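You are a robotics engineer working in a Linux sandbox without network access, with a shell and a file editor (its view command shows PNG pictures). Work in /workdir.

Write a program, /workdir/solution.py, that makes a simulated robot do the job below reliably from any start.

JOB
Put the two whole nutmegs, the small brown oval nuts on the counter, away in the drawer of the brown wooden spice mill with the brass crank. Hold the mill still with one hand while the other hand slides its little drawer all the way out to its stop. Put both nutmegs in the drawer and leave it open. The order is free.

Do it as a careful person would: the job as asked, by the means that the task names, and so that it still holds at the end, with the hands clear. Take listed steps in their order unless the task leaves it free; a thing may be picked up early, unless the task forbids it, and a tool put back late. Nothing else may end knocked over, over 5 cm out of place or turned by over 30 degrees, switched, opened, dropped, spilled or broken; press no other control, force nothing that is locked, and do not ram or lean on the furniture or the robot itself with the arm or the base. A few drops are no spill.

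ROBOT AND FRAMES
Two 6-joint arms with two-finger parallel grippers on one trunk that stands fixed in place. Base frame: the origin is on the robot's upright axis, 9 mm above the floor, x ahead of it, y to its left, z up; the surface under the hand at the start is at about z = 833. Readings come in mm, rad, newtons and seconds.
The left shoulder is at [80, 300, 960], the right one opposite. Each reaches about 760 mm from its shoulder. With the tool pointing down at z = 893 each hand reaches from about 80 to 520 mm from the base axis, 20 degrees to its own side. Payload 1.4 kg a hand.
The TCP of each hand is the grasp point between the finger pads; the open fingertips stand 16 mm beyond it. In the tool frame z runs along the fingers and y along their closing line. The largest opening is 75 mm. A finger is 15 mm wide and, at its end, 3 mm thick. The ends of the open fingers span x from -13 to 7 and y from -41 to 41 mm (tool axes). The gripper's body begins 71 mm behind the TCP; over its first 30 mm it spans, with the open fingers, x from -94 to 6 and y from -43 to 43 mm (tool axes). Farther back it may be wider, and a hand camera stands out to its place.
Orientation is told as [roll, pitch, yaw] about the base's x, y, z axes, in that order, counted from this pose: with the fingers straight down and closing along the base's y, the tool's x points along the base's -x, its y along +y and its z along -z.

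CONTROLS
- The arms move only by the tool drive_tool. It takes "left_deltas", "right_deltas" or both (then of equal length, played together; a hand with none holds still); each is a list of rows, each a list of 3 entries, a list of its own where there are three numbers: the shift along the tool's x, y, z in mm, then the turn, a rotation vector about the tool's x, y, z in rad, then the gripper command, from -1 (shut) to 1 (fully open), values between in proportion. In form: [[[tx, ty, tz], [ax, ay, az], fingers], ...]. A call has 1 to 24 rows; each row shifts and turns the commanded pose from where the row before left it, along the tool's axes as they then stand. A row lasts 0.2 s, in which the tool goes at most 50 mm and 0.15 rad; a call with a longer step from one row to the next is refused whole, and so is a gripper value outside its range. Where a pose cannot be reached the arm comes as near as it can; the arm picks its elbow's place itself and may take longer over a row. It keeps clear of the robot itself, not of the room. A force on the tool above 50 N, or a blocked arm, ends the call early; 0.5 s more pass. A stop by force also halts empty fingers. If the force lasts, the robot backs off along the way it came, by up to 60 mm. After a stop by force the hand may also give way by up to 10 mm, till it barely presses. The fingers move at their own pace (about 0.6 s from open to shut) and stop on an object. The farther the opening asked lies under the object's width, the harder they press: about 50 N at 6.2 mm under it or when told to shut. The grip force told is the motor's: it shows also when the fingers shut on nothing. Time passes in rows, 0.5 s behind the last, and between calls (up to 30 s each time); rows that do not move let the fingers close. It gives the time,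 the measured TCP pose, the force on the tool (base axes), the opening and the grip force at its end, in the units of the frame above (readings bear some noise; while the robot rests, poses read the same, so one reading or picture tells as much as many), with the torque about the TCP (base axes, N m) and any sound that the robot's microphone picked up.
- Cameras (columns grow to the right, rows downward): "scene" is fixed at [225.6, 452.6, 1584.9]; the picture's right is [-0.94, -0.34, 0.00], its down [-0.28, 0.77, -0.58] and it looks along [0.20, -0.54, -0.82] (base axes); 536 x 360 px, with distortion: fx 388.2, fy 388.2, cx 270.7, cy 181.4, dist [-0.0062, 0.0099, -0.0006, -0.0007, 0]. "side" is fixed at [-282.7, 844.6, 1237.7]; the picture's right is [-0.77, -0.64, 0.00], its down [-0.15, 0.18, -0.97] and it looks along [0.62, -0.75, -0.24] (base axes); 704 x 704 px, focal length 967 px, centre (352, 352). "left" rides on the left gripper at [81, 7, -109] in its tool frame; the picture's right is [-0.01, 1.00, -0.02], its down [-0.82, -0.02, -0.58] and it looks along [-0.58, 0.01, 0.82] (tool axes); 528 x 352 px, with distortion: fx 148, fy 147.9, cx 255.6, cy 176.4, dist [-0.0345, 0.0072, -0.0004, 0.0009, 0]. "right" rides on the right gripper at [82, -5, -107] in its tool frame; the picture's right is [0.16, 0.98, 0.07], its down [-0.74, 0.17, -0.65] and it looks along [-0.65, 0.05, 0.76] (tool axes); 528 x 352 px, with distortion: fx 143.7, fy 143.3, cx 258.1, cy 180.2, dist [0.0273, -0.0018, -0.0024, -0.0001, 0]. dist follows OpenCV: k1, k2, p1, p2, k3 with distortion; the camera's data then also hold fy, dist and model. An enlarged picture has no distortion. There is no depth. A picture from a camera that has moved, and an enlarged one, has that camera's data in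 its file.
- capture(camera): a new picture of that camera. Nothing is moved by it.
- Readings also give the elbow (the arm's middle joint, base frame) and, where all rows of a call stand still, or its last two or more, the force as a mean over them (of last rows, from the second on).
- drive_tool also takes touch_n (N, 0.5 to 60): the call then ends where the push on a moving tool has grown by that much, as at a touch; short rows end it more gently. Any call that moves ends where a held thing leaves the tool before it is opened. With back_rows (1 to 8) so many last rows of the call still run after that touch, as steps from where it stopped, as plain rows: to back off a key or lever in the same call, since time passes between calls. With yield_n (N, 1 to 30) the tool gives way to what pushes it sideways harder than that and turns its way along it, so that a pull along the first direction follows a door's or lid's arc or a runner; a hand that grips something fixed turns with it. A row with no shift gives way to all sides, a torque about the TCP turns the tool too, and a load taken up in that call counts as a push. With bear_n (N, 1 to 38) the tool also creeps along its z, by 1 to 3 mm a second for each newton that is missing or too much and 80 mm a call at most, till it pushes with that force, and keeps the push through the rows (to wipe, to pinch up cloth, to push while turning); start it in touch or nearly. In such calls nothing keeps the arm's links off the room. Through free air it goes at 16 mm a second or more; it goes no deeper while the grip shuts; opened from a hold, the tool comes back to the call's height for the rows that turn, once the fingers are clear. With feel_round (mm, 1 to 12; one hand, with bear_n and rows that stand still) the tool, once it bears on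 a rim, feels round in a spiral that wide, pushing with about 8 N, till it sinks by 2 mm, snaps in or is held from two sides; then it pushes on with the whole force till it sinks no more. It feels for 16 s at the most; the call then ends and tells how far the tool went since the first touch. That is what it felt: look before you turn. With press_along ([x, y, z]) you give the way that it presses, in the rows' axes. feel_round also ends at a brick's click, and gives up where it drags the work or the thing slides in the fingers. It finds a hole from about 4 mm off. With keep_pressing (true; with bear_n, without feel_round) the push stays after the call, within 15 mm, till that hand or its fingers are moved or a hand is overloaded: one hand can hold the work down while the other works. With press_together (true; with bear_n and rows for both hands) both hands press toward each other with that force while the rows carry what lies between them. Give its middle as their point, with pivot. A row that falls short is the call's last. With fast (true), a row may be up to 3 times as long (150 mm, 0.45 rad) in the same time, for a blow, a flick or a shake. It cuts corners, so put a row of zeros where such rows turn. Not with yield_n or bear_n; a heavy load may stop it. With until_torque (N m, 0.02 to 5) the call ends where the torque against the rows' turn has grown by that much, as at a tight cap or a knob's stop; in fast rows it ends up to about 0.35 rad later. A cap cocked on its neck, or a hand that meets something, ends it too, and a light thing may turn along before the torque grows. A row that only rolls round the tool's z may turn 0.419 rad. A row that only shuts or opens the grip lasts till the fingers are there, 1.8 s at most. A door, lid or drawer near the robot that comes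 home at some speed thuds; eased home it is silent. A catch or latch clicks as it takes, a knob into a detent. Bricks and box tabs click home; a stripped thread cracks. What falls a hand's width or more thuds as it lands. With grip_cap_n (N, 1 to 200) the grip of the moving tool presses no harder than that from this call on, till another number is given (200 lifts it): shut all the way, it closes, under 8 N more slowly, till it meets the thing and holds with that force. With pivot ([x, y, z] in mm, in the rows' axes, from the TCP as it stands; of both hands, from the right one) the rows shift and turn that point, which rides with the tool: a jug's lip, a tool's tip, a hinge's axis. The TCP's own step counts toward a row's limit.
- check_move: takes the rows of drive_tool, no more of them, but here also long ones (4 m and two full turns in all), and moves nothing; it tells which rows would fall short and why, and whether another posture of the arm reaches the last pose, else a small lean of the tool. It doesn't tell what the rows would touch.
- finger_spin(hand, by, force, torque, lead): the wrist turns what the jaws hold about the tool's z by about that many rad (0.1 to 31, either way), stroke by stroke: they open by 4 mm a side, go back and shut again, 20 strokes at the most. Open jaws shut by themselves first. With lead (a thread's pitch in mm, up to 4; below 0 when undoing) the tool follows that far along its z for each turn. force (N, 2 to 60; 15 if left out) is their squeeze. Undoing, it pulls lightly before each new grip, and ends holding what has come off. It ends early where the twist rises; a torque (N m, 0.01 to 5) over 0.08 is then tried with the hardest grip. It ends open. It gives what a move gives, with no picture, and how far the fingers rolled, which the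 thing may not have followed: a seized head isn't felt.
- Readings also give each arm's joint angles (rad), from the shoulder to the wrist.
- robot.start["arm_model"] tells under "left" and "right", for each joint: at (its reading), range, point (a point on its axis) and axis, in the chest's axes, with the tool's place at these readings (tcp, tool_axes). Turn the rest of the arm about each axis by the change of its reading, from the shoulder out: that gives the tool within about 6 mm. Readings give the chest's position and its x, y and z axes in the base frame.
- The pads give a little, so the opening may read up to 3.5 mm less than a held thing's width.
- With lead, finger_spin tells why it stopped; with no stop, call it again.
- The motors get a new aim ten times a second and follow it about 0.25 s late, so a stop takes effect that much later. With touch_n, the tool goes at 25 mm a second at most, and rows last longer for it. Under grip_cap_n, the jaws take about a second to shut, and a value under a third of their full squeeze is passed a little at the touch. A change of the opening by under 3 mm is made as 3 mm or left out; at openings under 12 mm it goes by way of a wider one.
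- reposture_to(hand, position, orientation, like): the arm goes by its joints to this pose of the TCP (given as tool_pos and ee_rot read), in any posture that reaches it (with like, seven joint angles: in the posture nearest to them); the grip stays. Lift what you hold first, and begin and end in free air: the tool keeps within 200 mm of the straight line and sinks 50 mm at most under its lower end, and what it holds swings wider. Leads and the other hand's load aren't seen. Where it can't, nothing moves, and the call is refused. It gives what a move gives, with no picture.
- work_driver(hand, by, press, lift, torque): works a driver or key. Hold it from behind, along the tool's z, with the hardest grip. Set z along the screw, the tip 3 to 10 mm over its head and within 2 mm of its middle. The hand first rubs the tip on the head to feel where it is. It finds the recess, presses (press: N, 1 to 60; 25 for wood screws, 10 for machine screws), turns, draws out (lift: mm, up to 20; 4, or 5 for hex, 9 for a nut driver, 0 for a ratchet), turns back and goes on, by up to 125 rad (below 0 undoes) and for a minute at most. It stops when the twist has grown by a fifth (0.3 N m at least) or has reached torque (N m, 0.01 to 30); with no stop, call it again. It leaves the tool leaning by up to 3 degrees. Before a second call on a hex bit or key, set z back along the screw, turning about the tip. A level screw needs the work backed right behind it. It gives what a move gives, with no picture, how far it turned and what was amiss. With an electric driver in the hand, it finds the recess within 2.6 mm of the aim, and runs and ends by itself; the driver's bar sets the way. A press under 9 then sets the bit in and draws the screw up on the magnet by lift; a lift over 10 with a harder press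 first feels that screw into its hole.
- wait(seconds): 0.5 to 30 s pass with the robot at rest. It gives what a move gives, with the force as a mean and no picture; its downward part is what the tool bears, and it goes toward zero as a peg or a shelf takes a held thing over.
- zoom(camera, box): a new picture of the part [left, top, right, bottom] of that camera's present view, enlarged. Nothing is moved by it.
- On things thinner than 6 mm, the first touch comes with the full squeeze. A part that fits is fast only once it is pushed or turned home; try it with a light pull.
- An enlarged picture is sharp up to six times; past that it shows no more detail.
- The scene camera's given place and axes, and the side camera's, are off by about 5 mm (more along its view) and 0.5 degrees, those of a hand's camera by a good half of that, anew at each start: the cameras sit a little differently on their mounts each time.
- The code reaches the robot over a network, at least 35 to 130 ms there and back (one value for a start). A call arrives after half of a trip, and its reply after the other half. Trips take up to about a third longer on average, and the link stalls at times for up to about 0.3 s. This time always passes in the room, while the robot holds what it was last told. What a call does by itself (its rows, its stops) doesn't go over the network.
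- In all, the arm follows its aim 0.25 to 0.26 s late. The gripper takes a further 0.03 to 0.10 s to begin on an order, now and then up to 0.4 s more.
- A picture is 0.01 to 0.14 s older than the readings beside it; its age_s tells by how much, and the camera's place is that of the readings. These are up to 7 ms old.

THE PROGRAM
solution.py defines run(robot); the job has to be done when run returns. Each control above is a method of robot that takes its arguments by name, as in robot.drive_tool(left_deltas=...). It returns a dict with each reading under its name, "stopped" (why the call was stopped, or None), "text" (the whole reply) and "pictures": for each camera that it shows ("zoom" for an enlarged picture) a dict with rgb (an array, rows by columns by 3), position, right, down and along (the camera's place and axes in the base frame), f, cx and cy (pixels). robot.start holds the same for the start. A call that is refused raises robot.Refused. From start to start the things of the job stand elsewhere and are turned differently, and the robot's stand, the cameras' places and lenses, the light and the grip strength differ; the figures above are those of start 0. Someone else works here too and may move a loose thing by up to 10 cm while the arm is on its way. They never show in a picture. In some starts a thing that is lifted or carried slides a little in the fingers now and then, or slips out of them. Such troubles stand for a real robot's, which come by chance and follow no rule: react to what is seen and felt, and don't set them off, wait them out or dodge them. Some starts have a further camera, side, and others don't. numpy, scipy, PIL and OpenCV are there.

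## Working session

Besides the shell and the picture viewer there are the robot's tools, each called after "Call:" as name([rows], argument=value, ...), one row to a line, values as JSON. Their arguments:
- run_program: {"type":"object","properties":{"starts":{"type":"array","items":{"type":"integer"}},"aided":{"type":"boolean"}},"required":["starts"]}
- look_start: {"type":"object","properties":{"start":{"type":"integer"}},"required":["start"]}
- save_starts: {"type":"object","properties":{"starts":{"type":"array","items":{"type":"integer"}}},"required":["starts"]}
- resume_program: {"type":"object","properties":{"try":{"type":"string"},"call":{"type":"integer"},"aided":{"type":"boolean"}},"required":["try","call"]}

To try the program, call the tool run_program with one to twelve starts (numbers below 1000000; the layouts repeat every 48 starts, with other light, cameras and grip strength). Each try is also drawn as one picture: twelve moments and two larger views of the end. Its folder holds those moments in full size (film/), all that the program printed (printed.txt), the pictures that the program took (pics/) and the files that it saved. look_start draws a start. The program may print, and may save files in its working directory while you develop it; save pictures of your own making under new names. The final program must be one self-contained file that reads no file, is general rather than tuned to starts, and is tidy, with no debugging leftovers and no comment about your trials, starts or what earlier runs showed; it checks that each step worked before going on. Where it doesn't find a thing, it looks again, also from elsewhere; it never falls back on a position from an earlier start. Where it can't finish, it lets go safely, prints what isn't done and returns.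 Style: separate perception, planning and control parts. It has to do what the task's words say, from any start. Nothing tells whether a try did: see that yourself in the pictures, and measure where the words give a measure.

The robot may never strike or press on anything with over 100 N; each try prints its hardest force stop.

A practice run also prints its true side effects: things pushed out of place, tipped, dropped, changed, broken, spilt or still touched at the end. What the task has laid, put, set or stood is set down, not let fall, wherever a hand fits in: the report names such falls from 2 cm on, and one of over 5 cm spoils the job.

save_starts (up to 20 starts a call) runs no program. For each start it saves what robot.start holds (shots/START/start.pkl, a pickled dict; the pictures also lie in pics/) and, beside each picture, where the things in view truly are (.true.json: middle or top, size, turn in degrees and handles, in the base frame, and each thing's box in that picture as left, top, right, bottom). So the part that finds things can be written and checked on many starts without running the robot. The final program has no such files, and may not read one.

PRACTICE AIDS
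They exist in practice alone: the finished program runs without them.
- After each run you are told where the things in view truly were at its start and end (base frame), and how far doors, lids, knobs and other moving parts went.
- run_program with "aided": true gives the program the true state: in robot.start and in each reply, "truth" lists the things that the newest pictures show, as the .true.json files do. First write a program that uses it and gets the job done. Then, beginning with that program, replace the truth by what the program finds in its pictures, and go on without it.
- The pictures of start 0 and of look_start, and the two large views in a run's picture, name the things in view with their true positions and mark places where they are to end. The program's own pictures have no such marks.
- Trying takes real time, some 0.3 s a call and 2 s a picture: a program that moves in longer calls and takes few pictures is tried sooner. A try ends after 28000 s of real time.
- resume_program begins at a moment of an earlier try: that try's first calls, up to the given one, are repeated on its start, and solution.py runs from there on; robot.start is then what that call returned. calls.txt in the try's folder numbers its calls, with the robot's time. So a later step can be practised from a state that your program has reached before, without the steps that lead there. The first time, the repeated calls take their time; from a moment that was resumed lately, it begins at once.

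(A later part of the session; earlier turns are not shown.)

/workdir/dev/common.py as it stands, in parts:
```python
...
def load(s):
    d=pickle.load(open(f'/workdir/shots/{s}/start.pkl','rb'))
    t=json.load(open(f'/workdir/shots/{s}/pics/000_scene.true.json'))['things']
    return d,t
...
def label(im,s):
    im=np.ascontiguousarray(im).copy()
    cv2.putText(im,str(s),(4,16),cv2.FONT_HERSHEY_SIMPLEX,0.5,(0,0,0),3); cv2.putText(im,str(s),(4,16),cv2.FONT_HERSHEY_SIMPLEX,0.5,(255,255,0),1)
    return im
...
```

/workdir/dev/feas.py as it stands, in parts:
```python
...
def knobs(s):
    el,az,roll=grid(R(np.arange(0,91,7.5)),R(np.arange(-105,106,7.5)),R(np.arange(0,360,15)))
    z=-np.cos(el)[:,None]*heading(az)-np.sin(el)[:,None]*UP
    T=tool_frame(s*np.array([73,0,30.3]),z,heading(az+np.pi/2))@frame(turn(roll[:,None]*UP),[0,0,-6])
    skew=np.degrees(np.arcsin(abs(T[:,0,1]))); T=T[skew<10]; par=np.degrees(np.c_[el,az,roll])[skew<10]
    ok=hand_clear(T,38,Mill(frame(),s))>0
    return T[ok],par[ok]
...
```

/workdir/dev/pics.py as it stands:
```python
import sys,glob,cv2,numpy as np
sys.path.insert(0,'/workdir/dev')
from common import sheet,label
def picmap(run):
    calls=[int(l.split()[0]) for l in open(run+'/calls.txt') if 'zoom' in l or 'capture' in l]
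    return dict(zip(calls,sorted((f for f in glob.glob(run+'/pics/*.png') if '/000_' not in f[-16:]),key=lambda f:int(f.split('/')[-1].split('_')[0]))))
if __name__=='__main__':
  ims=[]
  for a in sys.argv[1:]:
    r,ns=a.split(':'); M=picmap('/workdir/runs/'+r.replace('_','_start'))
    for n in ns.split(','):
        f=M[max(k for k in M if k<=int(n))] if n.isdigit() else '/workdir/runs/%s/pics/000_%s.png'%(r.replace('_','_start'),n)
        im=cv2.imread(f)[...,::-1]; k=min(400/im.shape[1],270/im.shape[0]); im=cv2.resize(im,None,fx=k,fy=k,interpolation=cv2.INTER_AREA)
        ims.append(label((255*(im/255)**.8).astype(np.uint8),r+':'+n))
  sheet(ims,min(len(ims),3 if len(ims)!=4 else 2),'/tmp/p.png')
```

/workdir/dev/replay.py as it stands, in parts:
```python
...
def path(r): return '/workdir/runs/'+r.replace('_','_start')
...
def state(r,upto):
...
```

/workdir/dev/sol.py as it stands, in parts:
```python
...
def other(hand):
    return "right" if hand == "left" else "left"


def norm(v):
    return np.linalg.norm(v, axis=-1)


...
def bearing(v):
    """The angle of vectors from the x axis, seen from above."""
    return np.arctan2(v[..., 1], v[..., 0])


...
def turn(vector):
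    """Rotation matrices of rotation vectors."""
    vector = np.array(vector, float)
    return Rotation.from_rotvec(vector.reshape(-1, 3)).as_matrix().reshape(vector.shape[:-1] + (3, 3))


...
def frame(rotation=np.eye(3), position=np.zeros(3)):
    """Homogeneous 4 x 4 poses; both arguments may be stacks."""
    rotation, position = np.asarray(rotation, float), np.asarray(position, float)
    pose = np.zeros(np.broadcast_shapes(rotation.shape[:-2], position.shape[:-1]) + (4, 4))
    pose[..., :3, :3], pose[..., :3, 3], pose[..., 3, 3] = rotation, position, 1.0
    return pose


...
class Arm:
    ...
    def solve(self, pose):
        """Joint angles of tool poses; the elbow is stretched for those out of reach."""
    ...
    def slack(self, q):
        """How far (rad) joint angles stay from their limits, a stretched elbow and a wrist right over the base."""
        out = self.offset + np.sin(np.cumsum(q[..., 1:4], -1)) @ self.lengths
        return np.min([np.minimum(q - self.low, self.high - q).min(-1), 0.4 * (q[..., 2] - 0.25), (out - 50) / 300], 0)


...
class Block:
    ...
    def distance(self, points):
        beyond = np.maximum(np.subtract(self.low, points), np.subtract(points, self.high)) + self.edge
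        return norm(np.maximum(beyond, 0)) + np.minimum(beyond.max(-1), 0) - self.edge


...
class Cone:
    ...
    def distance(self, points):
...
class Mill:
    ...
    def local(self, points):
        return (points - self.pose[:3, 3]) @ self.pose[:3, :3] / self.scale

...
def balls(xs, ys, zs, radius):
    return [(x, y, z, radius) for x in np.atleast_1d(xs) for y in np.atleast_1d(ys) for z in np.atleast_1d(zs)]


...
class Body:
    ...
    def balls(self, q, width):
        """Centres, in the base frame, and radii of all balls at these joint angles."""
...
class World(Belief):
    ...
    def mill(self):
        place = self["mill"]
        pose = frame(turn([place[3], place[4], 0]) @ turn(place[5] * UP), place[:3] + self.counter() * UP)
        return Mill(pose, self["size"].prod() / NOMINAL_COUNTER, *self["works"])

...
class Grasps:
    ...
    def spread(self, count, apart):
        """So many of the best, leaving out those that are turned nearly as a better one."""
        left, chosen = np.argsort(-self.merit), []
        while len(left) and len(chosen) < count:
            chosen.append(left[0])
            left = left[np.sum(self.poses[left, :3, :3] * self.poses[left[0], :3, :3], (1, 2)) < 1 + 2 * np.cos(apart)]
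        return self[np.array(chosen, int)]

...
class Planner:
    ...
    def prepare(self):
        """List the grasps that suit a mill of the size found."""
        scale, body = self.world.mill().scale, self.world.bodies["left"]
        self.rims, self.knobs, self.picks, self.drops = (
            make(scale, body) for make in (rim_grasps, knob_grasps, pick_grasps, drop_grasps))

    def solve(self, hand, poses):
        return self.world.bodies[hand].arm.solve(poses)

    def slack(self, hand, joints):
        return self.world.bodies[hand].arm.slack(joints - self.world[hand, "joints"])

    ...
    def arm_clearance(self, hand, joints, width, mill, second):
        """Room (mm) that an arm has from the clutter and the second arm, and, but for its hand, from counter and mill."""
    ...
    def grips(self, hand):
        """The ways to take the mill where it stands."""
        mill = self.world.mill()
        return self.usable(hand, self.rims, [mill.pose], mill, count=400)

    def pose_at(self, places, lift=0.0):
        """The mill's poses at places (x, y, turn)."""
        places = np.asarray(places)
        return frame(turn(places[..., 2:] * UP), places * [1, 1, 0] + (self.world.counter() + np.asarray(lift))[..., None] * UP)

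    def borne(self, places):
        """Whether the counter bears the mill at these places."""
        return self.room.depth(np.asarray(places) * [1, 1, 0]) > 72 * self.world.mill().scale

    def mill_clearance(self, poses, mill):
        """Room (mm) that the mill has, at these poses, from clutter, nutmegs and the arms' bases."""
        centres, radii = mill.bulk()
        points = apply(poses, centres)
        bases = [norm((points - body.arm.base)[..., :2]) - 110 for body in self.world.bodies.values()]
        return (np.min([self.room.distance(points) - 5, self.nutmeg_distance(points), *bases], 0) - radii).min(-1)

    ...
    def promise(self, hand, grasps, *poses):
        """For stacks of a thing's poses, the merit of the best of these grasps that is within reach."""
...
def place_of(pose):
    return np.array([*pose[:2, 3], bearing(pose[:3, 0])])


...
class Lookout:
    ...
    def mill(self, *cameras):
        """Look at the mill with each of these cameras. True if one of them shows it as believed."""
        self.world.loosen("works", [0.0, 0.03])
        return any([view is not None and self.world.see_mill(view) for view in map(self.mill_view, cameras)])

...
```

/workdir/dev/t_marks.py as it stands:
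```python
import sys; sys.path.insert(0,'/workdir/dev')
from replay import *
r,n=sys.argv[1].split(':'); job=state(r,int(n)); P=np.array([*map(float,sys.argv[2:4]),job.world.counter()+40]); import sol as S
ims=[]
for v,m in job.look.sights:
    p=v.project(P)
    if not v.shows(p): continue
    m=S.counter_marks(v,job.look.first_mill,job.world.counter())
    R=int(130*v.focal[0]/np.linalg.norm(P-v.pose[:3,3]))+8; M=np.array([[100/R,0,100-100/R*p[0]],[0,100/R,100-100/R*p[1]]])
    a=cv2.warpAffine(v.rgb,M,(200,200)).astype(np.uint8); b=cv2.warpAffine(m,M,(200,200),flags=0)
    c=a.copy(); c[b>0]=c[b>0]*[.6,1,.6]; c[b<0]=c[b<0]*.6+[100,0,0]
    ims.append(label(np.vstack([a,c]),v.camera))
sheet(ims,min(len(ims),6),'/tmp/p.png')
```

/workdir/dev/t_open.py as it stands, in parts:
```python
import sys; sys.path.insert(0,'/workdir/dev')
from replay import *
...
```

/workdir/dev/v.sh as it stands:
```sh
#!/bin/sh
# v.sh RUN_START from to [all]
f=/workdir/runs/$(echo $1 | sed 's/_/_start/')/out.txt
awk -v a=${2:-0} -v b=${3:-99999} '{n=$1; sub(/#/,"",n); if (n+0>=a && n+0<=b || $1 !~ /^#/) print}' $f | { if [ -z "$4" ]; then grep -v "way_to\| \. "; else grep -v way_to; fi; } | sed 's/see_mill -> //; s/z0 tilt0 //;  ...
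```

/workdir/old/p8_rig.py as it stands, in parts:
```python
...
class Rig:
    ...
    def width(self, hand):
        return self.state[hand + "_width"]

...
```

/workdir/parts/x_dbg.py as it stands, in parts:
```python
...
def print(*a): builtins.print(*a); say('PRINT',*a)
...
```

View /tmp/p.png

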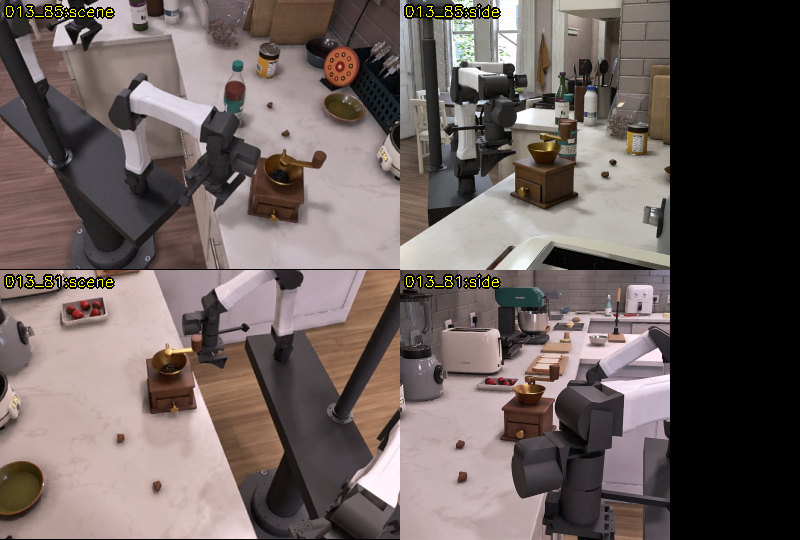

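```bash
cd /workdir && python - <<'E'
import json
t=json.load(open('/workdir/shots/33/pics/000_scene.true.json'))
for o in t['things']:
    if 'mill' in o['name']: print(o)
E
cat > /tmp/a.py <<'E'
import sys; sys.path.insert(0,'/workdir/dev')
from replay import *
import time
np.set_printoptions(precision=2,suppress=True,linewidth=170)
for r,n,hand in (('013_85',22,'right'),('013_81',33,'left')):
    job=state(r,n); from sol import *
    P=job.planner; w=job.world; P.prepare(); mill=w.mill(); start=place_of(mill.pose)
    G=P.grips(hand).spread(40,0.2)
    st=np.arange(-40,41)*20.; an=np.radians(np.arange(-180,180,10.))
    pl=start+np.stack(np.meshgrid(st,st,an,indexing='ij'),-1)
    away=norm(pl[...,:2]-w.bodies[hand].arm.base[:2]); ok=(away>170)&(away<720)&(pl[...,0]>50)
    t=time.time(); ok[ok]=P.mill_clearance(P.pose_at(pl[ok],10.),mill)>8; print(ok.sum(),time.time()-t)
    pull=np.full(ok.shape,-np.inf); pull[ok]=P.promise(other(hand),P.knobs.spread(40,.3),P.pose_at(pl[ok],np.where(P.borne(pl[ok]),0,45)));print(np.isfinite(pull).sum(),time.time()-t)
    for k in range(len(G)):
        f=ok.copy(); q=P.solve(hand,P.pose_at(pl[f],np.where(P.borne(pl[f]),25,45))@G.poses[k]); s=P.slack(hand,q)>0.02; f[f]=s
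        n1=f.sum(); f[f]=P.arm_clearance(hand,q[s],6.,replace(mill,pose=frame()),None)>3
        L,_=ndimage.label(f,np.ones((3,3,3))); l=L[39:42,39:42,17:20].max(); c=(L==l)&f
        b=np.where(c,pull,-np.inf); i=np.unravel_index(b.argmax(),b.shape)
        print(k,round(G.merit[k],1),n1,f.sum(),c.sum(),np.isfinite(b).sum(),round(b.max(),1),pl[i] if np.isfinite(b.max()) else '',int(np.degrees(bearing(G.poses[k,:3,3]))),G.poses[k,2,2].round(2))
    print(time.time()-t)
E
python /tmp/a.py
```

```text
{'name': 'spice mill', 'centre': [514.0, -78.0, 1064.0], 'size': [139.0, 139.0, 165.0], 'yaw': 179.0, 'tilt': 0, 'foot_top_z': [982.0, 1146.0], 'box': [223, 95, 284, 167]}
{'name': 'spice mill drawer', 'centre': [514.0, -56.0, 1011.0], 'handles': [[516.0, 7.0, 1017.0]], 'moves': 'slides', 'axis': [0.02, 1.0, 0.0], 'now': 0.0, 'shut_open': [0.0, 75.0], 'box': [230, 139, 259, 161]}
{'name': 'spice mill crank', 'centre': [461.0, -77.0, 1172.0], 'handles': [[439.0, -76.0, 1184.0]], 'moves': 'turns', 'axis': [0.0, 0.0, 1.0], 'pivot': [514.0, -78.0, 1147.0], 'now': 0.0, 'shut_open': [0.0, 360.0], 'box': [249, 90, 283, 108]}
Setback: no way was found to hold the mill with one hand and pull its drawer with the other.
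31752 0.6907932758331299
12444 1.2022185325622559
0 -0.1 4719 4577 4440 723 -0.1 [ 63.67 -86.17   0.34] -69 -0.76
1 -0.1 4754 4516 4511 413 -0.2 [ 83.67 -86.17   0.17] -122 -0.76
2 -0.1 4740 4599 4548 624 -0.1 [ 63.67 -86.17   0.34] -57 -0.76
3 -0.1 4723 4495 4495 402 -0.2 [  63.67 -106.17   -0.01] -110 -0.76
4 -0.1 4685 4535 4267 789 -0.1 [ 63.67 -86.17   0.34] -81 -0.76
5 -0.1 4742 4602 4592 516 -0.1 [ 83.67 -66.17   0.34] -45 -0.76
6 -0.1 4747 4506 4473 539 -0.1 [ 63.67 -86.17   0.34] -134 -0.76
7 -0.2 6063 5850 5839 799 -0.1 [ 63.67 -86.17   0.34] -25 -0.68
8 -0.2 2139 2093 924 0 -inf  -59 -0.87
9 -0.2 6023 5688 5688 974 -0.2 [ 63.67 -86.17  -0.36] -106 -0.68
10 -0.2 1982 1924 850 0 -inf  -126 -0.87
11 -0.3 7318 7005 6322 1016 -0.1 [ 63.67 -86.17   0.34] -63 -0.57
12 -0.3 7375 7071 7064 1265 -0.1 [103.67 -46.17   0.34] -3 -0.57
13 -0.3 7365 7062 6947 928 -0.1 [ 63.67 -86.17   0.34] -27 -0.57
14 -0.3 7349 7032 6017 995 -0.1 [ 63.67 -86.17   0.34] -75 -0.57
15 -0.3 7337 7036 6791 908 -0.1 [ 63.67 -86.17   0.34] -39 -0.57
16 -0.3 7327 7034 6601 975 -0.1 [ 63.67 -86.17   0.34] -51 -0.57
17 -0.3 7343 6919 6919 1090 -0.2 [ 83.67 -46.17   0.17] -128 -0.57
18 -0.4 2160 2114 934 0 -inf  -71 -0.87
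19 -0.4 2337 2268 1056 0 -inf  -94 -0.87
20 -0.4 8599 8088 8088 2021 -0.1 [323.67 -26.17  -2.62] -123 -0.44
21 -0.4 8612 8230 8155 1307 -0.1 [ 63.67 -86.17   0.34] -2 -0.44
22 -0.4 8627 8248 8248 1895 -0.1 [403.67  93.83  -2.28] 21 -0.44
23 -0.4 1996 1945 873 0 -inf  -114 -0.87
24 -0.4 2352 2250 1058 0 -inf  -97 -0.87
25 -0.5 7358 6936 6924 868 -0.2 [103.67 -26.17   0.34] -140 -0.57
26 -0.5 2349 2261 1078 0 -inf  -85 -0.87
27 -0.5 2344 2270 1059 0 -inf  -82 -0.87
28 -0.6 2339 2262 1053 0 -inf  -106 -0.87
29 -0.6 2031 1949 888 0 -inf  -129 -0.88
30 -0.6 2360 2245 1058 0 -inf  -109 -0.87
31 -0.7 2119 2058 943 0 -inf  -56 -0.88
32 -0.7 4678 4514 4050 821 -0.1 [ 63.67 -86.17   0.34] -93 -0.76
33 -0.9 8641 8274 8274 2290 -0.0 [483.67 -26.17  -2.8 ] 33 -0.44
34 -1.1 2133 2074 909 0 -inf  -83 -0.87
35 -1.3 8597 8188 6521 987 -0.1 [ 83.67 -66.17   0.34] -74 -0.44
36 -1.5 3390 3204 1415 0 -inf  -137 -0.83
8.386541366577148
Setback: no way was found to hold the mill with one hand and pull its drawer with the other.
31876 0.6986188888549805
17084 1.3798840045928955
0 -0.7 6695 6515 6514 1901 -0.2 [79.  82.  -0.2] -8 -0.44
1 -0.8 6708 6535 6534 2320 -0.2 [479.   42.    2.6] -20 -0.44
2 -1.3 6693 6519 6517 2773 -0.0 [499.   42.    2.8] -32 -0.44
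2.0977253913879395
```

```bash
cd /workdir && for r in 013_54 013_72 013_48; do echo == $r; dev/v.sh $r 0 999 | grep -E "@|approach|feel|held|spot|opening|parking|pull_drawer|release|END|PRINT|lift_mill|errand" | cut -c1-130; done
```

```text
== 013_54
#2 lock_on -> scene True 243/0.92 201/0.73 184/0.81 203/0.75 @460,305,135 [3.7 -0.2 -2.5] crank -3/360 
 #25 opening -> l m-0.6 n2 d30 t-90 
 #25 approach left merit -0.6 z[0.7 0.6 -0.4] y[-0.4 0.8 0.5]
 #34 left 109/0.63 162/0.96 @464,315,125 [-13.1 -1.5 -0.9] crank -4/360 
 #34 lift_mill 
 #38 left 158/0.94 z46 tilt1 @467,311,124 [-15.3 1.4 2.2] yaw1 (foot 1010 tilt 2) crank -4/360 
 #43 left 161/0.96 z48 tilt1 @464,314,126 [-13.5 0.2 -1] (foot 1017 tilt 1) crank -4/360 
 #54 left 129/0.78 z46 tilt0 @488,309,45 [-9.9 -3 6.2] (foot 1007 tilt 1) crank -4/360 
 #65 left 77/0.46 79/0.47 @493,306,45 [-15.7 -1.7 -1.6] yaw1 crank -4/360 
 #67 pull_drawer ['right']
 #68 approach right merit -0.7 z[0.6 0.7 -0.3] y[0.2 0.2 1]
 #70 right 73/0.84 @493,306,46 [-12.3 2.1 1.1] crank -4/360 
 #89 parking -> l m-0.8 n2 d84 t-14 
 #89 lift_mill 
 #94 left 124/0.74 z28 tilt1 slide 63.2 @488,307,46 [-5.5 2.6 10] (foot 987 tilt 1) drawer 71/75 crank -4/360 
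 #98 left 123/0.73 z25 tilt0 slide 61.3 @497,308,46 [-12.9 1.7 1.2] (foot 994 tilt 1) drawer 71/75 crank -4/360 
 #105 left 124/0.74 z29 tilt1 slide 61.1 @443,368,30 [-16.2 0.7 2.4] (foot 996 tilt 1) drawer 71/75 crank -4/360 
 #115 scene 227/0.92 slide 61.1 @438,367,30 [-14.6 2.3 0.9] drawer 71/75 crank -4/360 
 #116 release_mill 
 #121 opening -> l m-0.1 n1 d0 t0 
 #121 approach left merit -0.1 z[0.6 -0 -0.8] y[0.7 0.5 0.5]
 #133 pull_drawer ['right']
 #134 approach right merit -0.4 z[0.2 1 -0.3] y[-0.3 -0.2 -0.9]
 #157 release_mill 
#162 errand -> (array([475.1, 568.5, 979.1]), 'left', None) 
 #163 approach left merit -0.4 z[0.5 0.3 -0.8] y[-0.4 0.9 0.1]
 #176 feel_counter believed 2.7 over
#183 pick_nutmeg -> held [4.6 0 7.6] w 22.5 
 #183 approach left merit -1.3 z[0.4 0.5 -0.7] y[-0.3 0.9 0.4]
#202 drop_nutmeg -> spot [78.4 12.1 13.2] [5s]
#202 errand -> (array([537.4, 462.7, 979.1]), 'left', None) 
 #203 approach left merit -0.8 z[0.7 -0.2 -0.7] y[0.2 1 -0.1]
 #217 feel_counter believed 2.4 over
#220 pick_nutmeg -> held [3.1 -0 8.3] w 24.4 
 #220 approach left merit -1.8 z[0.4 0.5 -0.7] y[-0.3 0.9 0.4]
#235 drop_nutmeg -> spot [78.5 0 13.2] [6s]
 #235 parking -> l m-0.8 n2 d54 t92 
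 #235 approach left merit -0.8 z[0.6 -0.6 -0.4] y[0.8 0.5 0.5]
 #246 lift_mill 
 #249 left 122/0.74 z27 tilt1 slide 64.8 @438,364,25 [-14.8 2.1 9.6] yaw3 (foot 987 tilt 3) drawer 75/75 crank -5/360 
 #254 left 126/0.75 z28 tilt1 slide 64.5 @438,367,30 [-16.1 0.7 5.8] yaw1 drawer 75/75 crank -5/360 
 #265 left 166/0.98 z25 tilt1 slide 64.5 @483,329,122 [-22.5 1 3.7] yaw1 (foot 993 tilt 1) drawer 75/75 crank -5/360 
 #274 left 163/0.97 slide 64.7 @478,326,123 [-18.5 0.4 3.2] drawer 75/75 crank -5/360 
 #276 release_mill 
#281 END t 423.3 cpu 51
== 013_72
#2 lock_on -> scene True 184/0.81 170/0.69 216/0.95 182/0.75 @630,-275,-90 [-10 -0.5 -1.7] yaw-1 
 #28 opening -> r m-0.4 n1 d0 t0 
 #28 approach right merit -0.4 z[0.9 0.2 -0.4] y[-0.4 0.8 -0.5]
 #41 right 184/0.96 @633,-277,-88 [10.6 -0.2 -0.7] yaw-1 crank 1/360 
 #41 opening -> r m0.0 n2 d90 t0 
 #41 lift_mill 
 #45 right 196/0.98 z27 tilt3 @630,-274,-88 [13.8 -5.3 5.8] (foot 969 tilt 4) crank 1/360 
 #49 right 194/0.97 z28 tilt1 @633,-277,-89 [10.2 -0 -0.5] (foot 980 tilt 2) crank 1/360 
 #56 right 192/0.96 z25 tilt0 @547,-246,-89 [10.9 -1.2 -1.8] yaw-1 crank 1/360 
 #65 right 197/0.98 @549,-245,-88 [11.3 -0 -0.5] yaw-1 crank 1/360 
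 #67 pull_drawer ['left']
 #68 approach left merit -0.6 z[0.2 -0.9 -0.3] y[0.1 -0.3 1]
 #71 left 75/0.90 @550,-245,-88 [5.5 -0.9 0.9] crank 1/360 
 #89 parking -> r m0.0 n2 d60 t0 
 #89 lift_mill 
 #93 right 192/0.97 z26 tilt1 slide 65.5 @545,-246,-89 [9.4 -2.6 6.6] (foot 974 tilt 1) drawer 74/74 crank 1/360 
 #97 right 190/0.97 z25 tilt0 slide 65.1 @547,-247,-87 [8.6 -2.1 2] (foot 979 tilt 1) drawer 74/74 crank 1/360 
 #104 right 191/0.97 z27 tilt0 slide 65.0 @548,-190,-87 [7.2 -0 1.6] drawer 74/74 crank 1/360 
 #115 right 194/0.98 slide 65.1 @547,-190,-87 [8.7 -0.9 1.3] drawer 74/74 crank 1/360 
 #117 release_mill 
#122 errand -> (array([510.4, -15.9, 965.3]), 'right', None) 
 #123 approach right merit -0.5 z[0.6 0.3 -0.8] y[-0.5 0.9 0]
 #133 feel_counter believed 3.1 over
#136 pick_nutmeg -> held [1.3 -0 8] w 21.3 
 #136 approach right merit -0.3 z[0.7 0 -0.7] y[-0.1 1 0]
 #138 right 162/0.84 slide 65.0 @543,-200,-81 [10.2 4.7 2.5] yaw-2 drawer 74/74 crank 1/360 
#151 drop_nutmeg -> spot [78.2 0 13.3] 
#151 errand -> (array([655.2, 268.2, 965.3]), 'left', None) 
 #152 approach left merit -1.0 z[0.7 0 -0.7] y[0 1 0]
 #164 feel_counter believed -5.0 over
#171 pick_nutmeg -> held [-0.7 0 7.3] w 18.5 
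 #171 approach left merit -2.3 z[0.6 -0.7 -0.4] y[0.7 0.7 -0.3]
#186 drop_nutmeg -> spot [90.1 12 28.2] 
 #186 parking -> r m-0.4 n2 d119 t-9 
 #186 approach right merit -0.4 z[0.6 0.7 -0.4] y[-0.8 0.4 -0.5]
 #196 right 150/0.83 slide 65.1 @546,-200,-78 [7.2 3.2 1.1] yaw-1 drawer 73/74 crank 1/360 
 #196 lift_mill 
 #199 right 183/0.94 z24 tilt2 slide 65.1 @540,-197,-76 [11.2 -1.5 6.9] yaw-1 (foot 967 tilt 4) drawer 73/74 crank 1/360 
 #203 right 185/0.95 z23 tilt1 slide 65.0 @548,-196,-78 [7.1 -0.1 2.9] (foot 976 tilt 1) drawer 73/74 crank 1/360 
 #210 right 189/0.94 z27 tilt1 slide 64.9 @636,-275,-89 [6.3 -1.2 4.1] (foot 979 tilt 1) drawer 73/74 crank 1/360 
 #222 right 139/0.67 152/0.72 slide 65.0 @639,-277,-88 [5.1 2.6 -3.1] yaw2 (foot 956 tilt 4) drawer 74/74 crank 1/360 
 #224 release_mill 
 #228 right 153/0.80 slide 64.9 @642,-277,-88 [5.8 1.5 0.7] yaw-1 drawer 74/74 crank 6/360 
#229 END t 327.0 cpu 42
== 013_48
#2 lock_on -> scene True 222/0.97 172/0.70 176/0.71 163/0.69 @495,-110,164 [1.6 2.3 1.4] 
 #24 opening -> r m-0.6 n1 d0 t0 
 #25 approach left merit -0.3 z[0.4 -0.4 -0.8] y[0.8 0.6 0]
 #34 feel_counter believed 5.5 over
 #45 pick_nutmeg -> held [1.5 0 9.1] w 20.4 
 #45 approach left merit -0.2 z[0.3 -0.2 -0.9] y[0.5 0.9 0]
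 #56 opening -> r m-0.5 n1 d0 t0 
 #56 approach right merit -0.5 z[0.3 0.8 -0.6] y[-0.7 0.6 0.5]
 #68 right 218/0.95 @495,-105,160 [-4.1 -4.1 3.6] yaw1 crank -1/360 
 #68 pull_drawer ['left']
 #69 approach left merit -0.6 z[0.7 -0.3 -0.7] y[-0.7 0.3 -0.7]
 #71 left 110/0.96 @495,-105,159 [-2.9 -4.2 3.3] yaw1 crank -1/360 
 #90 release_mill 
#95 errand -> (array([488.2, 114.1, 842]), 'left', None) 
 #96 approach left merit -0.2 z[0.3 0.2 -0.9] y[-0.6 0.8 -0]
 #105 feel_counter believed 0.8 over
#112 pick_nutmeg -> held [-0.6 -0 8.6] w 19.2 
 #112 approach left merit -1.0 z[0.4 -0.5 -0.7] y[0.6 0.8 -0.2]
#126 drop_nutmeg -> spot [78.1 12 15.1] 
#126 errand -> (array([450., 300., 842]), 'left', None) 
 #127 approach left merit -0.2 z[0.3 -0.2 -0.9] y[0.5 0.9 0]
 #137 feel_counter believed -1.8 over
#140 pick_nutmeg -> held [-1.1 -0 8.1] w 20.0 
 #140 approach left merit -1.1 z[0.4 -0.5 -0.7] y[0.6 0.8 -0.2]
#155 drop_nutmeg -> spot [78 -12 15.1] 
#155 END t 235.4 cpu 33
```

```bash
cd /workdir && cat > dev/ev.py <<'E'
"compact account of aided tries: what truly moved, when"
import sys,re,glob,pickle,numpy as np
def things(r):
    T=r.get('truth',[]); return T['things'] if isinstance(T,dict) else T
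def account(d):
    log=pickle.load(open(d+'/log.pkl','rb')); L=open(d+'/out.txt').read().split('\n')
    marks={}
    for l in L:
        m=re.match(r'\s*#(\d+) (take_mill|lift_mill|set_mill_down|release_mill|pull_drawer|pick_nutmeg|set_nutmeg_down|stand_back|survey) (?!->)',l)
        if m: marks[int(m[1])+1]={'take_mill':'take','lift_mill':'LIFT','set_mill_down':'down','release_mill':'rel','pull_drawer':'pull','pick_nutmeg':'pick','set_nutmeg_down':'set','stand_back':'BACK','survey':'survey'}[m[2]]
    seen=[]; segs=[['start',0,{}]]; nuts={}
    for i,(n,k,R) in enumerate(log):
        if i in marks: segs.append([marks[i],i,{}])
        E=segs[-1][2]
        for o in things(R):
            if 'centre' not in o: continue
            name=o['name']; c=np.array(o['centre'],float)
            v=np.array([o['now'],0,0,0,0]) if 'now' in o else np.array([*c,o.get('yaw',0),o.get('tilt',0)])
            same=[s for s in seen if s[0]==name and s[3]!=i]; s=min(same,key=lambda s:np.linalg.norm(s[2]-c),default=None)
            if s is None or (np.linalg.norm(s[2]-c)>45 and 'mill' not in name and (name!='nutmeg' or sum(t[0]==name for t in seen)<2)): seen.append([name,v,c,i]); continue
            dv=v-s[1]; dv[3]=(dv[3]+180)%360-180; s[1:]=v,c,i
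            if name=='nutmeg':
                if segs[-1][0]=='set' and n=='drive_tool':
                    rows=k.get('left_deltas') or k['right_deltas']
                    if rows[0][2]>-.9 and dv[2]<0: E['fall']=[np.array([-dv[2]]),i]
                continue
            if dv.any():
                e=E.setdefault(name.replace('spice ','').replace('mill ',''),[np.zeros(5),i]); e[0]=e[0]+dv
    out=[]
    for name,i,E in segs[1:]:
        t=[]
        for key,(v,j) in E.items():
            if key=='mill' and name in('LIFT','down'): continue
            if key in('drawer','fall') or (key=='crank' and abs(v[0])>3): t.append('%s %d'%(key,v[0]))
            elif key!='crank' and (np.linalg.norm(v[:3])>2 or abs(v[3:]).max()>1): t.append('%s@%d %.0fmm %+d°%s'%(key if key=='mill' else key.upper(),j,np.linalg.norm(v[:3]),v[3],' tilt%+d'%v[4] if abs(v[4])>1 else ''))
        out.append('%s%d%s'%(name,i,'(%s)'%', '.join(t) if t else ''))
    print(d.split('/')[-1].replace('start',''),'L%d:'%(int(d.split('start')[-1])%48),' '.join(out),'|',' '.join(re.sub(r'\s+',' ',l.replace('PRINT ','')) for l in L if re.search('PRINT|END|CRASH',l)))
for a in sys.argv[1:]:
    for d in sorted(glob.glob('/workdir/runs/'+(a.replace('_','_start') if '_' in a else a+'_*')),key=lambda d:int(d.split('start')[-1])): account(d)
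E
python dev/ev.py 013
```

```text
013_48 L0: survey5 pick25 set46 take57(mill@67 5mm -4°, drawer 0) pull69(drawer 64) rel91 pick96 set113(fall 14) pick127 set141(fall 12) | #155 END t 235.4 cpu 33
013_54 L6: survey5 take26(mill@33 11mm -10°, drawer 0) LIFT35(drawer 0) down57 pull68(drawer 70) LIFT90 down108 rel117 take122 pull134(drawer 3) rel158 pick163 set184(fall 12) pick203 set221(fall 13) take236(mill@245 2mm -5°, drawer 0) LIFT247 down268 rel277 | #281 END t 423.3 cpu 51
013_64 L16: survey5 take29(mill@41 5mm +4°, drawer 0) pull43(drawer 72, CAN OF GARDEN PEAS@65 6mm -7°) rel66(mill@67 2mm +0°) pick71 set84(fall 10) pick100(CAN OF GARDEN PEAS@109 16mm -1°) set122(drawer -4) BACK132 set139(fall 15) take157(mill@167 5mm +6°) pull169(drawer 4) rel191 | #131 Setback: the left hand stays 16 mm short of its aim. #195 END t 285.3 cpu 32
013_72 L24: survey5 take29(mill@40 4mm +2°) LIFT42 down59 pull68(drawer 73) LIFT90 down107 rel118 pick123 set137(mill@137 11mm +6°, fall 14) pick152 set172(fall 32) take187(mill@195 3mm +3°, drawer 0) LIFT197 down213(drawer 0) rel225(mill@226 5mm +0° tilt-4, drawer 0, crank 4) | #229 END t 327.0 cpu 42
013_81 L33: survey10 BACK34 survey38 BACK62 survey66 BACK92 survey96 | #33 Setback: no way was found to hold the mill with one hand and pull its drawer with the other. #61 Setback: no way was found to hold the mill with one hand and pull its drawer with the other. #91 Setback: no way was found to hold the mill with one hand and pull its drawer with the other. #118 Not done: the drawer is not fully open. #118 Not done: 2 of the nutmegs not in the drawer. #118 END t 190.3 cpu 50
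013_85 L37: survey5 BACK23 survey25 BACK45 survey48 BACK66 survey69 | #22 Setback: no way was found to hold the mill with one hand and pull its drawer with the other. #44 Setback: no way was found to hold the mill with one hand and pull its drawer with the other. #65 Setback: no way was found to hold the mill with one hand and pull its drawer with the other. #87 Not done: the drawer is not fully open. #87 Not done: 2 of the nutmegs not in the drawer. #87 END t 156.3 cpu 41
```

```bash
cd /workdir && dev/v.sh 013_54 76 90 all | cut -c1-130; cat > dev/t_touch.py <<'E'
import sys; sys.path.insert(0,'/workdir/dev')
from replay import *
np.set_printoptions(precision=0,suppress=True,linewidth=170)
r,n=sys.argv[1].split(':'); n=int(n); job=state(r,n-1); from sol import *
name,kw,R=pickle.load(open(path(r)+'/log.pkl','rb'))[n]; h='left' if 'left_deltas' in kw else 'right'
w=job.world; arm=w.bodies[h].arm; pose=arm.pose(job.rig.command[h]); m=w.mill()
for row in kw[h+'_deltas']:
    pose=pose@frame(turn(row[1]),row[0]); q=arm.solve(pose)+w[h,'joints']; c,rad=w.bodies[h].balls(q,w.width[h]); d=m.distance(c)-rad; k=d.argmin()
    print(arm.pose(q)[:3,3],np.degrees(q),'mill %.0f ball %d'%(d[k],k),m.local(c[k]),'room %.0f'%(job.planner.room.distance(c)-rad).min())
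print(R[h+'_tool_pos'],pose[:3,3])
E
python dev/t_touch.py 013_72:137
```

```text
 #76  r n6 t124 [542.4 247.1 1016.1] F [-9.3 -9.8 -1.6] w 39.0 0 
 #76 0.8 mm 0.2 
 #77  r n3 t126 [542.7 247.8 1018.2] F [-6.3 -6.3 0.4] w 22.2 49 
 #78  r n15 t129 [587.5 203.8 1017.5] F [-4.2 -1.7 -0.4] w 22.2 50 
 #79 right 53/0.54 56/0.54 slide 55.6 [-13.9 3.9 1] drawer 58/75 crank -4/360 
 #79 see_drawer -> True 55.6 
 #80  r n4 t131 [593.5 197.6 1017.1] F [-7.5 -5 0.3] w 22.2 50 
 #81 right NO 32/0.32 33/0.30 
 #81 see_drawer -> False 64.3 
 #82  r n1 t132 [596.3 194.7 1017] F [-8.4 -4.6 0.4] w 22.2 50 
 #83 right NO 27/0.28 28/0.30 
 #83 see_drawer -> False 64.3 
 #84  r n5 t135 [595.8 195.3 1017.7] F [4.6 4 1.5] w 22.2 49 
 #85  r n3 t136 [595.6 195.5 1016.3] F [4.1 4.3 1] w 39.1 0 
 #86  r n7 t138 [594.6 151.5 1019.6] F [7 5.3 0.1] w 39.1 0 
 #87  r n1 t139 [593.6 151 1024.8] F [7.1 6.2 -0.1] w 39.1 0 
 #87 1.4 mm 0.1 
 #88 right 83/0.94 slide 63.5 [-6.9 3.7 1] drawer 71/75 crank -4/360 
 #88 see_drawer -> True 63.5 
 #89  r n19 t144 [232 -266.2 1032.2] F [1.1 1.8 1.8] w 39.1 0 
 #89 park_mill 
 #89 parking -> l m-0.8 n2 d84 t-14 
 #89 take_mill 
 #89 carry_mill 
 #89 lift_mill 
 #90  l n24 t150 [455.7 279.7 1131] F [-0.8 -3.9 -3.2] w 7.5 49 
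[ 497.25  -32.14 1040.82] [32.06 28.26 48.04 63.17  2.33  2.1 ] mill 46 ball 74 [131.66 -77.12 259.36] room 99
[ 496.17  -44.89 1044.73] [31.02 26.39 49.95 63.09  2.89  2.77] mill 47 ball 71 [  78.97 -118.04  238.9 ] room 99
[ 493.75  -64.05 1050.18] [29.45 23.56 52.83 62.98  3.73  3.78] mill 38 ball 40 [ 59.87 -88.64 107.12] room 100
[ 490.34  -83.21 1055.11] [27.87 20.71 55.75 62.87  4.59  4.8 ] mill 26 ball 36 [ 59.99 -76.9  101.57] room 101
[ 485.96 -102.29 1059.49] [26.27 17.82 58.7  62.75  5.45  5.84] mill 12 ball 30 [ 56.99 -67.13  89.63] room 102
[ 480.6  -121.25 1063.29] [24.65 14.9  61.68 62.64  6.32  6.89] mill -3 ball 23 [ 49.23 -54.62  85.74] room 102
[ 474.29 -140.03 1066.48] [23.01 11.94 64.69 62.52  7.21  7.95] mill 1 ball 23 [ 56.14 -37.69  88.58] room 103
[ 467.03 -158.55 1069.03] [21.36  8.95 67.74 62.4   8.1   9.02] mill 9 ball 23 [ 63.91 -21.05  90.86] room 103
[ 458.85 -176.77 1070.91] [19.68  5.93 70.82 62.28  9.   10.1 ] mill 19 ball 23 [72.51 -4.74 92.54] room 104
[ 452.9  -188.72 1071.77] [18.55  3.89 72.9  62.2   9.61 10.83] mill 26 ball 23 [78.7   5.92 93.33] room 104
[ 449.78 -194.63 1072.09] [17.98  2.86 73.95 62.16  9.92 11.2 ] mill 30 ball 0 [ 81.92 -11.18  93.61] room 104
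[444.9, -195.9, 1059.6] [ 443.97 -199.92 1062.42]
```

```bash
cd /workdir && dev/v.sh 013_64 54 61 all | grep -v see_dr | cut -c1-110; dev/v.sh 013_64 179 186 all| grep -v see_dr | cut -c1-110;  dev/v.sh 013_72 77 85 all | grep -v see_dr| cut -c1-110; dev/v.sh 013_48 78 86 all| grep -v see_dr | cut -c1-110; python dev/pics.py 013_54:75,79,83
```

```text
 #54  l n3 t91 [564.4 -88.3 995.2] F [-7.4 2.7 0.3] w 21.6 49 
 #55  l n16 t94 [519.6 -39.9 995.2] F [6.5 -4.2 -0.5] w 21.6 50 
 #56 left 92/0.79 slide 57.7 [3.1 6.6 -1.8] yaw1 (foot 952 tilt 1) drawer 65/72 crank 1/360 
 #57  l n2 t96 [514.2 -34.5 995.5] F [7.6 -5.3 0.7] w 21.6 50 
 #58 left 96/0.82 slide 63.7 [3.2 7.1 -1.9] yaw1 (foot 952 tilt 1) drawer 72/72 crank 1/360 
 #59  l n1 t97 [514.1 -34.3 995.5] F [9 -5.6 -0.2] w 21.6 49 
 #60 left 99/0.84 slide 63.6 [3.5 7.1 -2] yaw1 (foot 952 tilt 1) drawer 72/72 crank 1/360 
 #61  l n4 t99 [514.1 -34.8 994.8] F [-2.1 -0.9 0] w 21.6 50 
 #179  l n3 t259 [510.9 -53.9 999.4] F [1.6 -3 1.1] w 21.5 49 
 #180  l n1 t260 [510.7 -53.6 1000.1] F [7.5 -6.9 1.7] w 21.5 49 
 #181 left 90/0.83 slide 61.4 [4 8.3 0.5] yaw1 drawer 69/72 crank 1/360 
 #182  l n1 t261 [508.5 -53 999.9] F [5 -5.4 0.9] w 21.5 50 
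 #183 left 90/0.77 slide 62.9 [3.4 7.7 0.5] yaw1 drawer 71/72 crank 1/360 
 #184  l n1 t262 [507.3 -52 1000] F [7.2 -6.6 0.7] w 21.5 50 
 #185 left 95/0.79 slide 64.2 [3.5 7.7 0.5] yaw1 drawer 72/72 crank 1/360 
 #186  l n4 t264 [507.9 -51.2 999.3] F [1.1 -1.6 1.3] w 21.5 50 
 #77  l n3 t124 [461.3 -251.8 1010.7] F [-3.4 5.5 0] w 21.8 52 
 #78  l n16 t127 [390.9 -254.6 1012.2] F [3.8 -5 -0.4] w 21.8 52 
 #79 left 55/0.57 54/0.56 slide 61.9 [5.1 -3.2 0.8] yaw1 drawer 68/74 crank 1/360 
 #80  l n1 t129 [387.9 -254.2 1012.2] F [4.2 -5.6 0.4] w 21.8 52 
 #81 left 50/0.52 60/0.61 slide 64.5 [4.8 -3.9 0.8] yaw1 drawer 71/74 crank 1/360 
 #82  l n1 t130 [384.8 -254.4 1012.8] F [6 -9.8 -0.7] w 21.8 51 
 #83 left 56/0.60 56/0.59 slide 66.6 [4.5 -4.2 0.8] yaw1 drawer 74/74 crank 1/360 
 #83 left 57/0.60 61/0.64 slide 61.9 [4.4 -4.2 0.9] drawer 74/74 crank 1/360 
 #84  l n2 t132 [385.7 -253.9 1012.1] F [0.5 -0.4 0.1] w 21.8 52 
 #85  l n3 t133 [386 -253.7 1012.1] F [-0.1 0.2 0.4] w 38.9 0 
 #78  l n14 t129 [537.7 7.1 873.6] F [1.2 -3.8 -2.6] w 18.9 49 
 #79 left 94/0.91 slide 45.2 [-0.4 -1 2.7] drawer 45/64 crank -1/360 
 #80  l n5 t131 [543.8 23 873.5] F [6.7 -5.3 -2.4] w 18.9 50 
 #81 left 106/0.95 slide 62.0 [0 -0.9 2.7] drawer 62/64 crank -1/360 
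 #82  l n1 t133 [544.8 25.6 873.6] F [5.5 -6.3 -2.6] w 18.9 49 
 #83 left 104/0.91 slide 64.4 [0.2 -0.7 2.7] drawer 64/64 crank -1/360 
 #84  l n1 t134 [544.5 25.9 873.6] F [5.8 -6 -3.7] w 18.9 50 
 #85 left 110/0.96 slide 64.3 [-0.1 -0.5 2.7] drawer 64/64 crank -1/360 
 #86  l n6 t136 [543.2 24.4 873] F [-0.6 -0.9 0] w 18.9 50 
```

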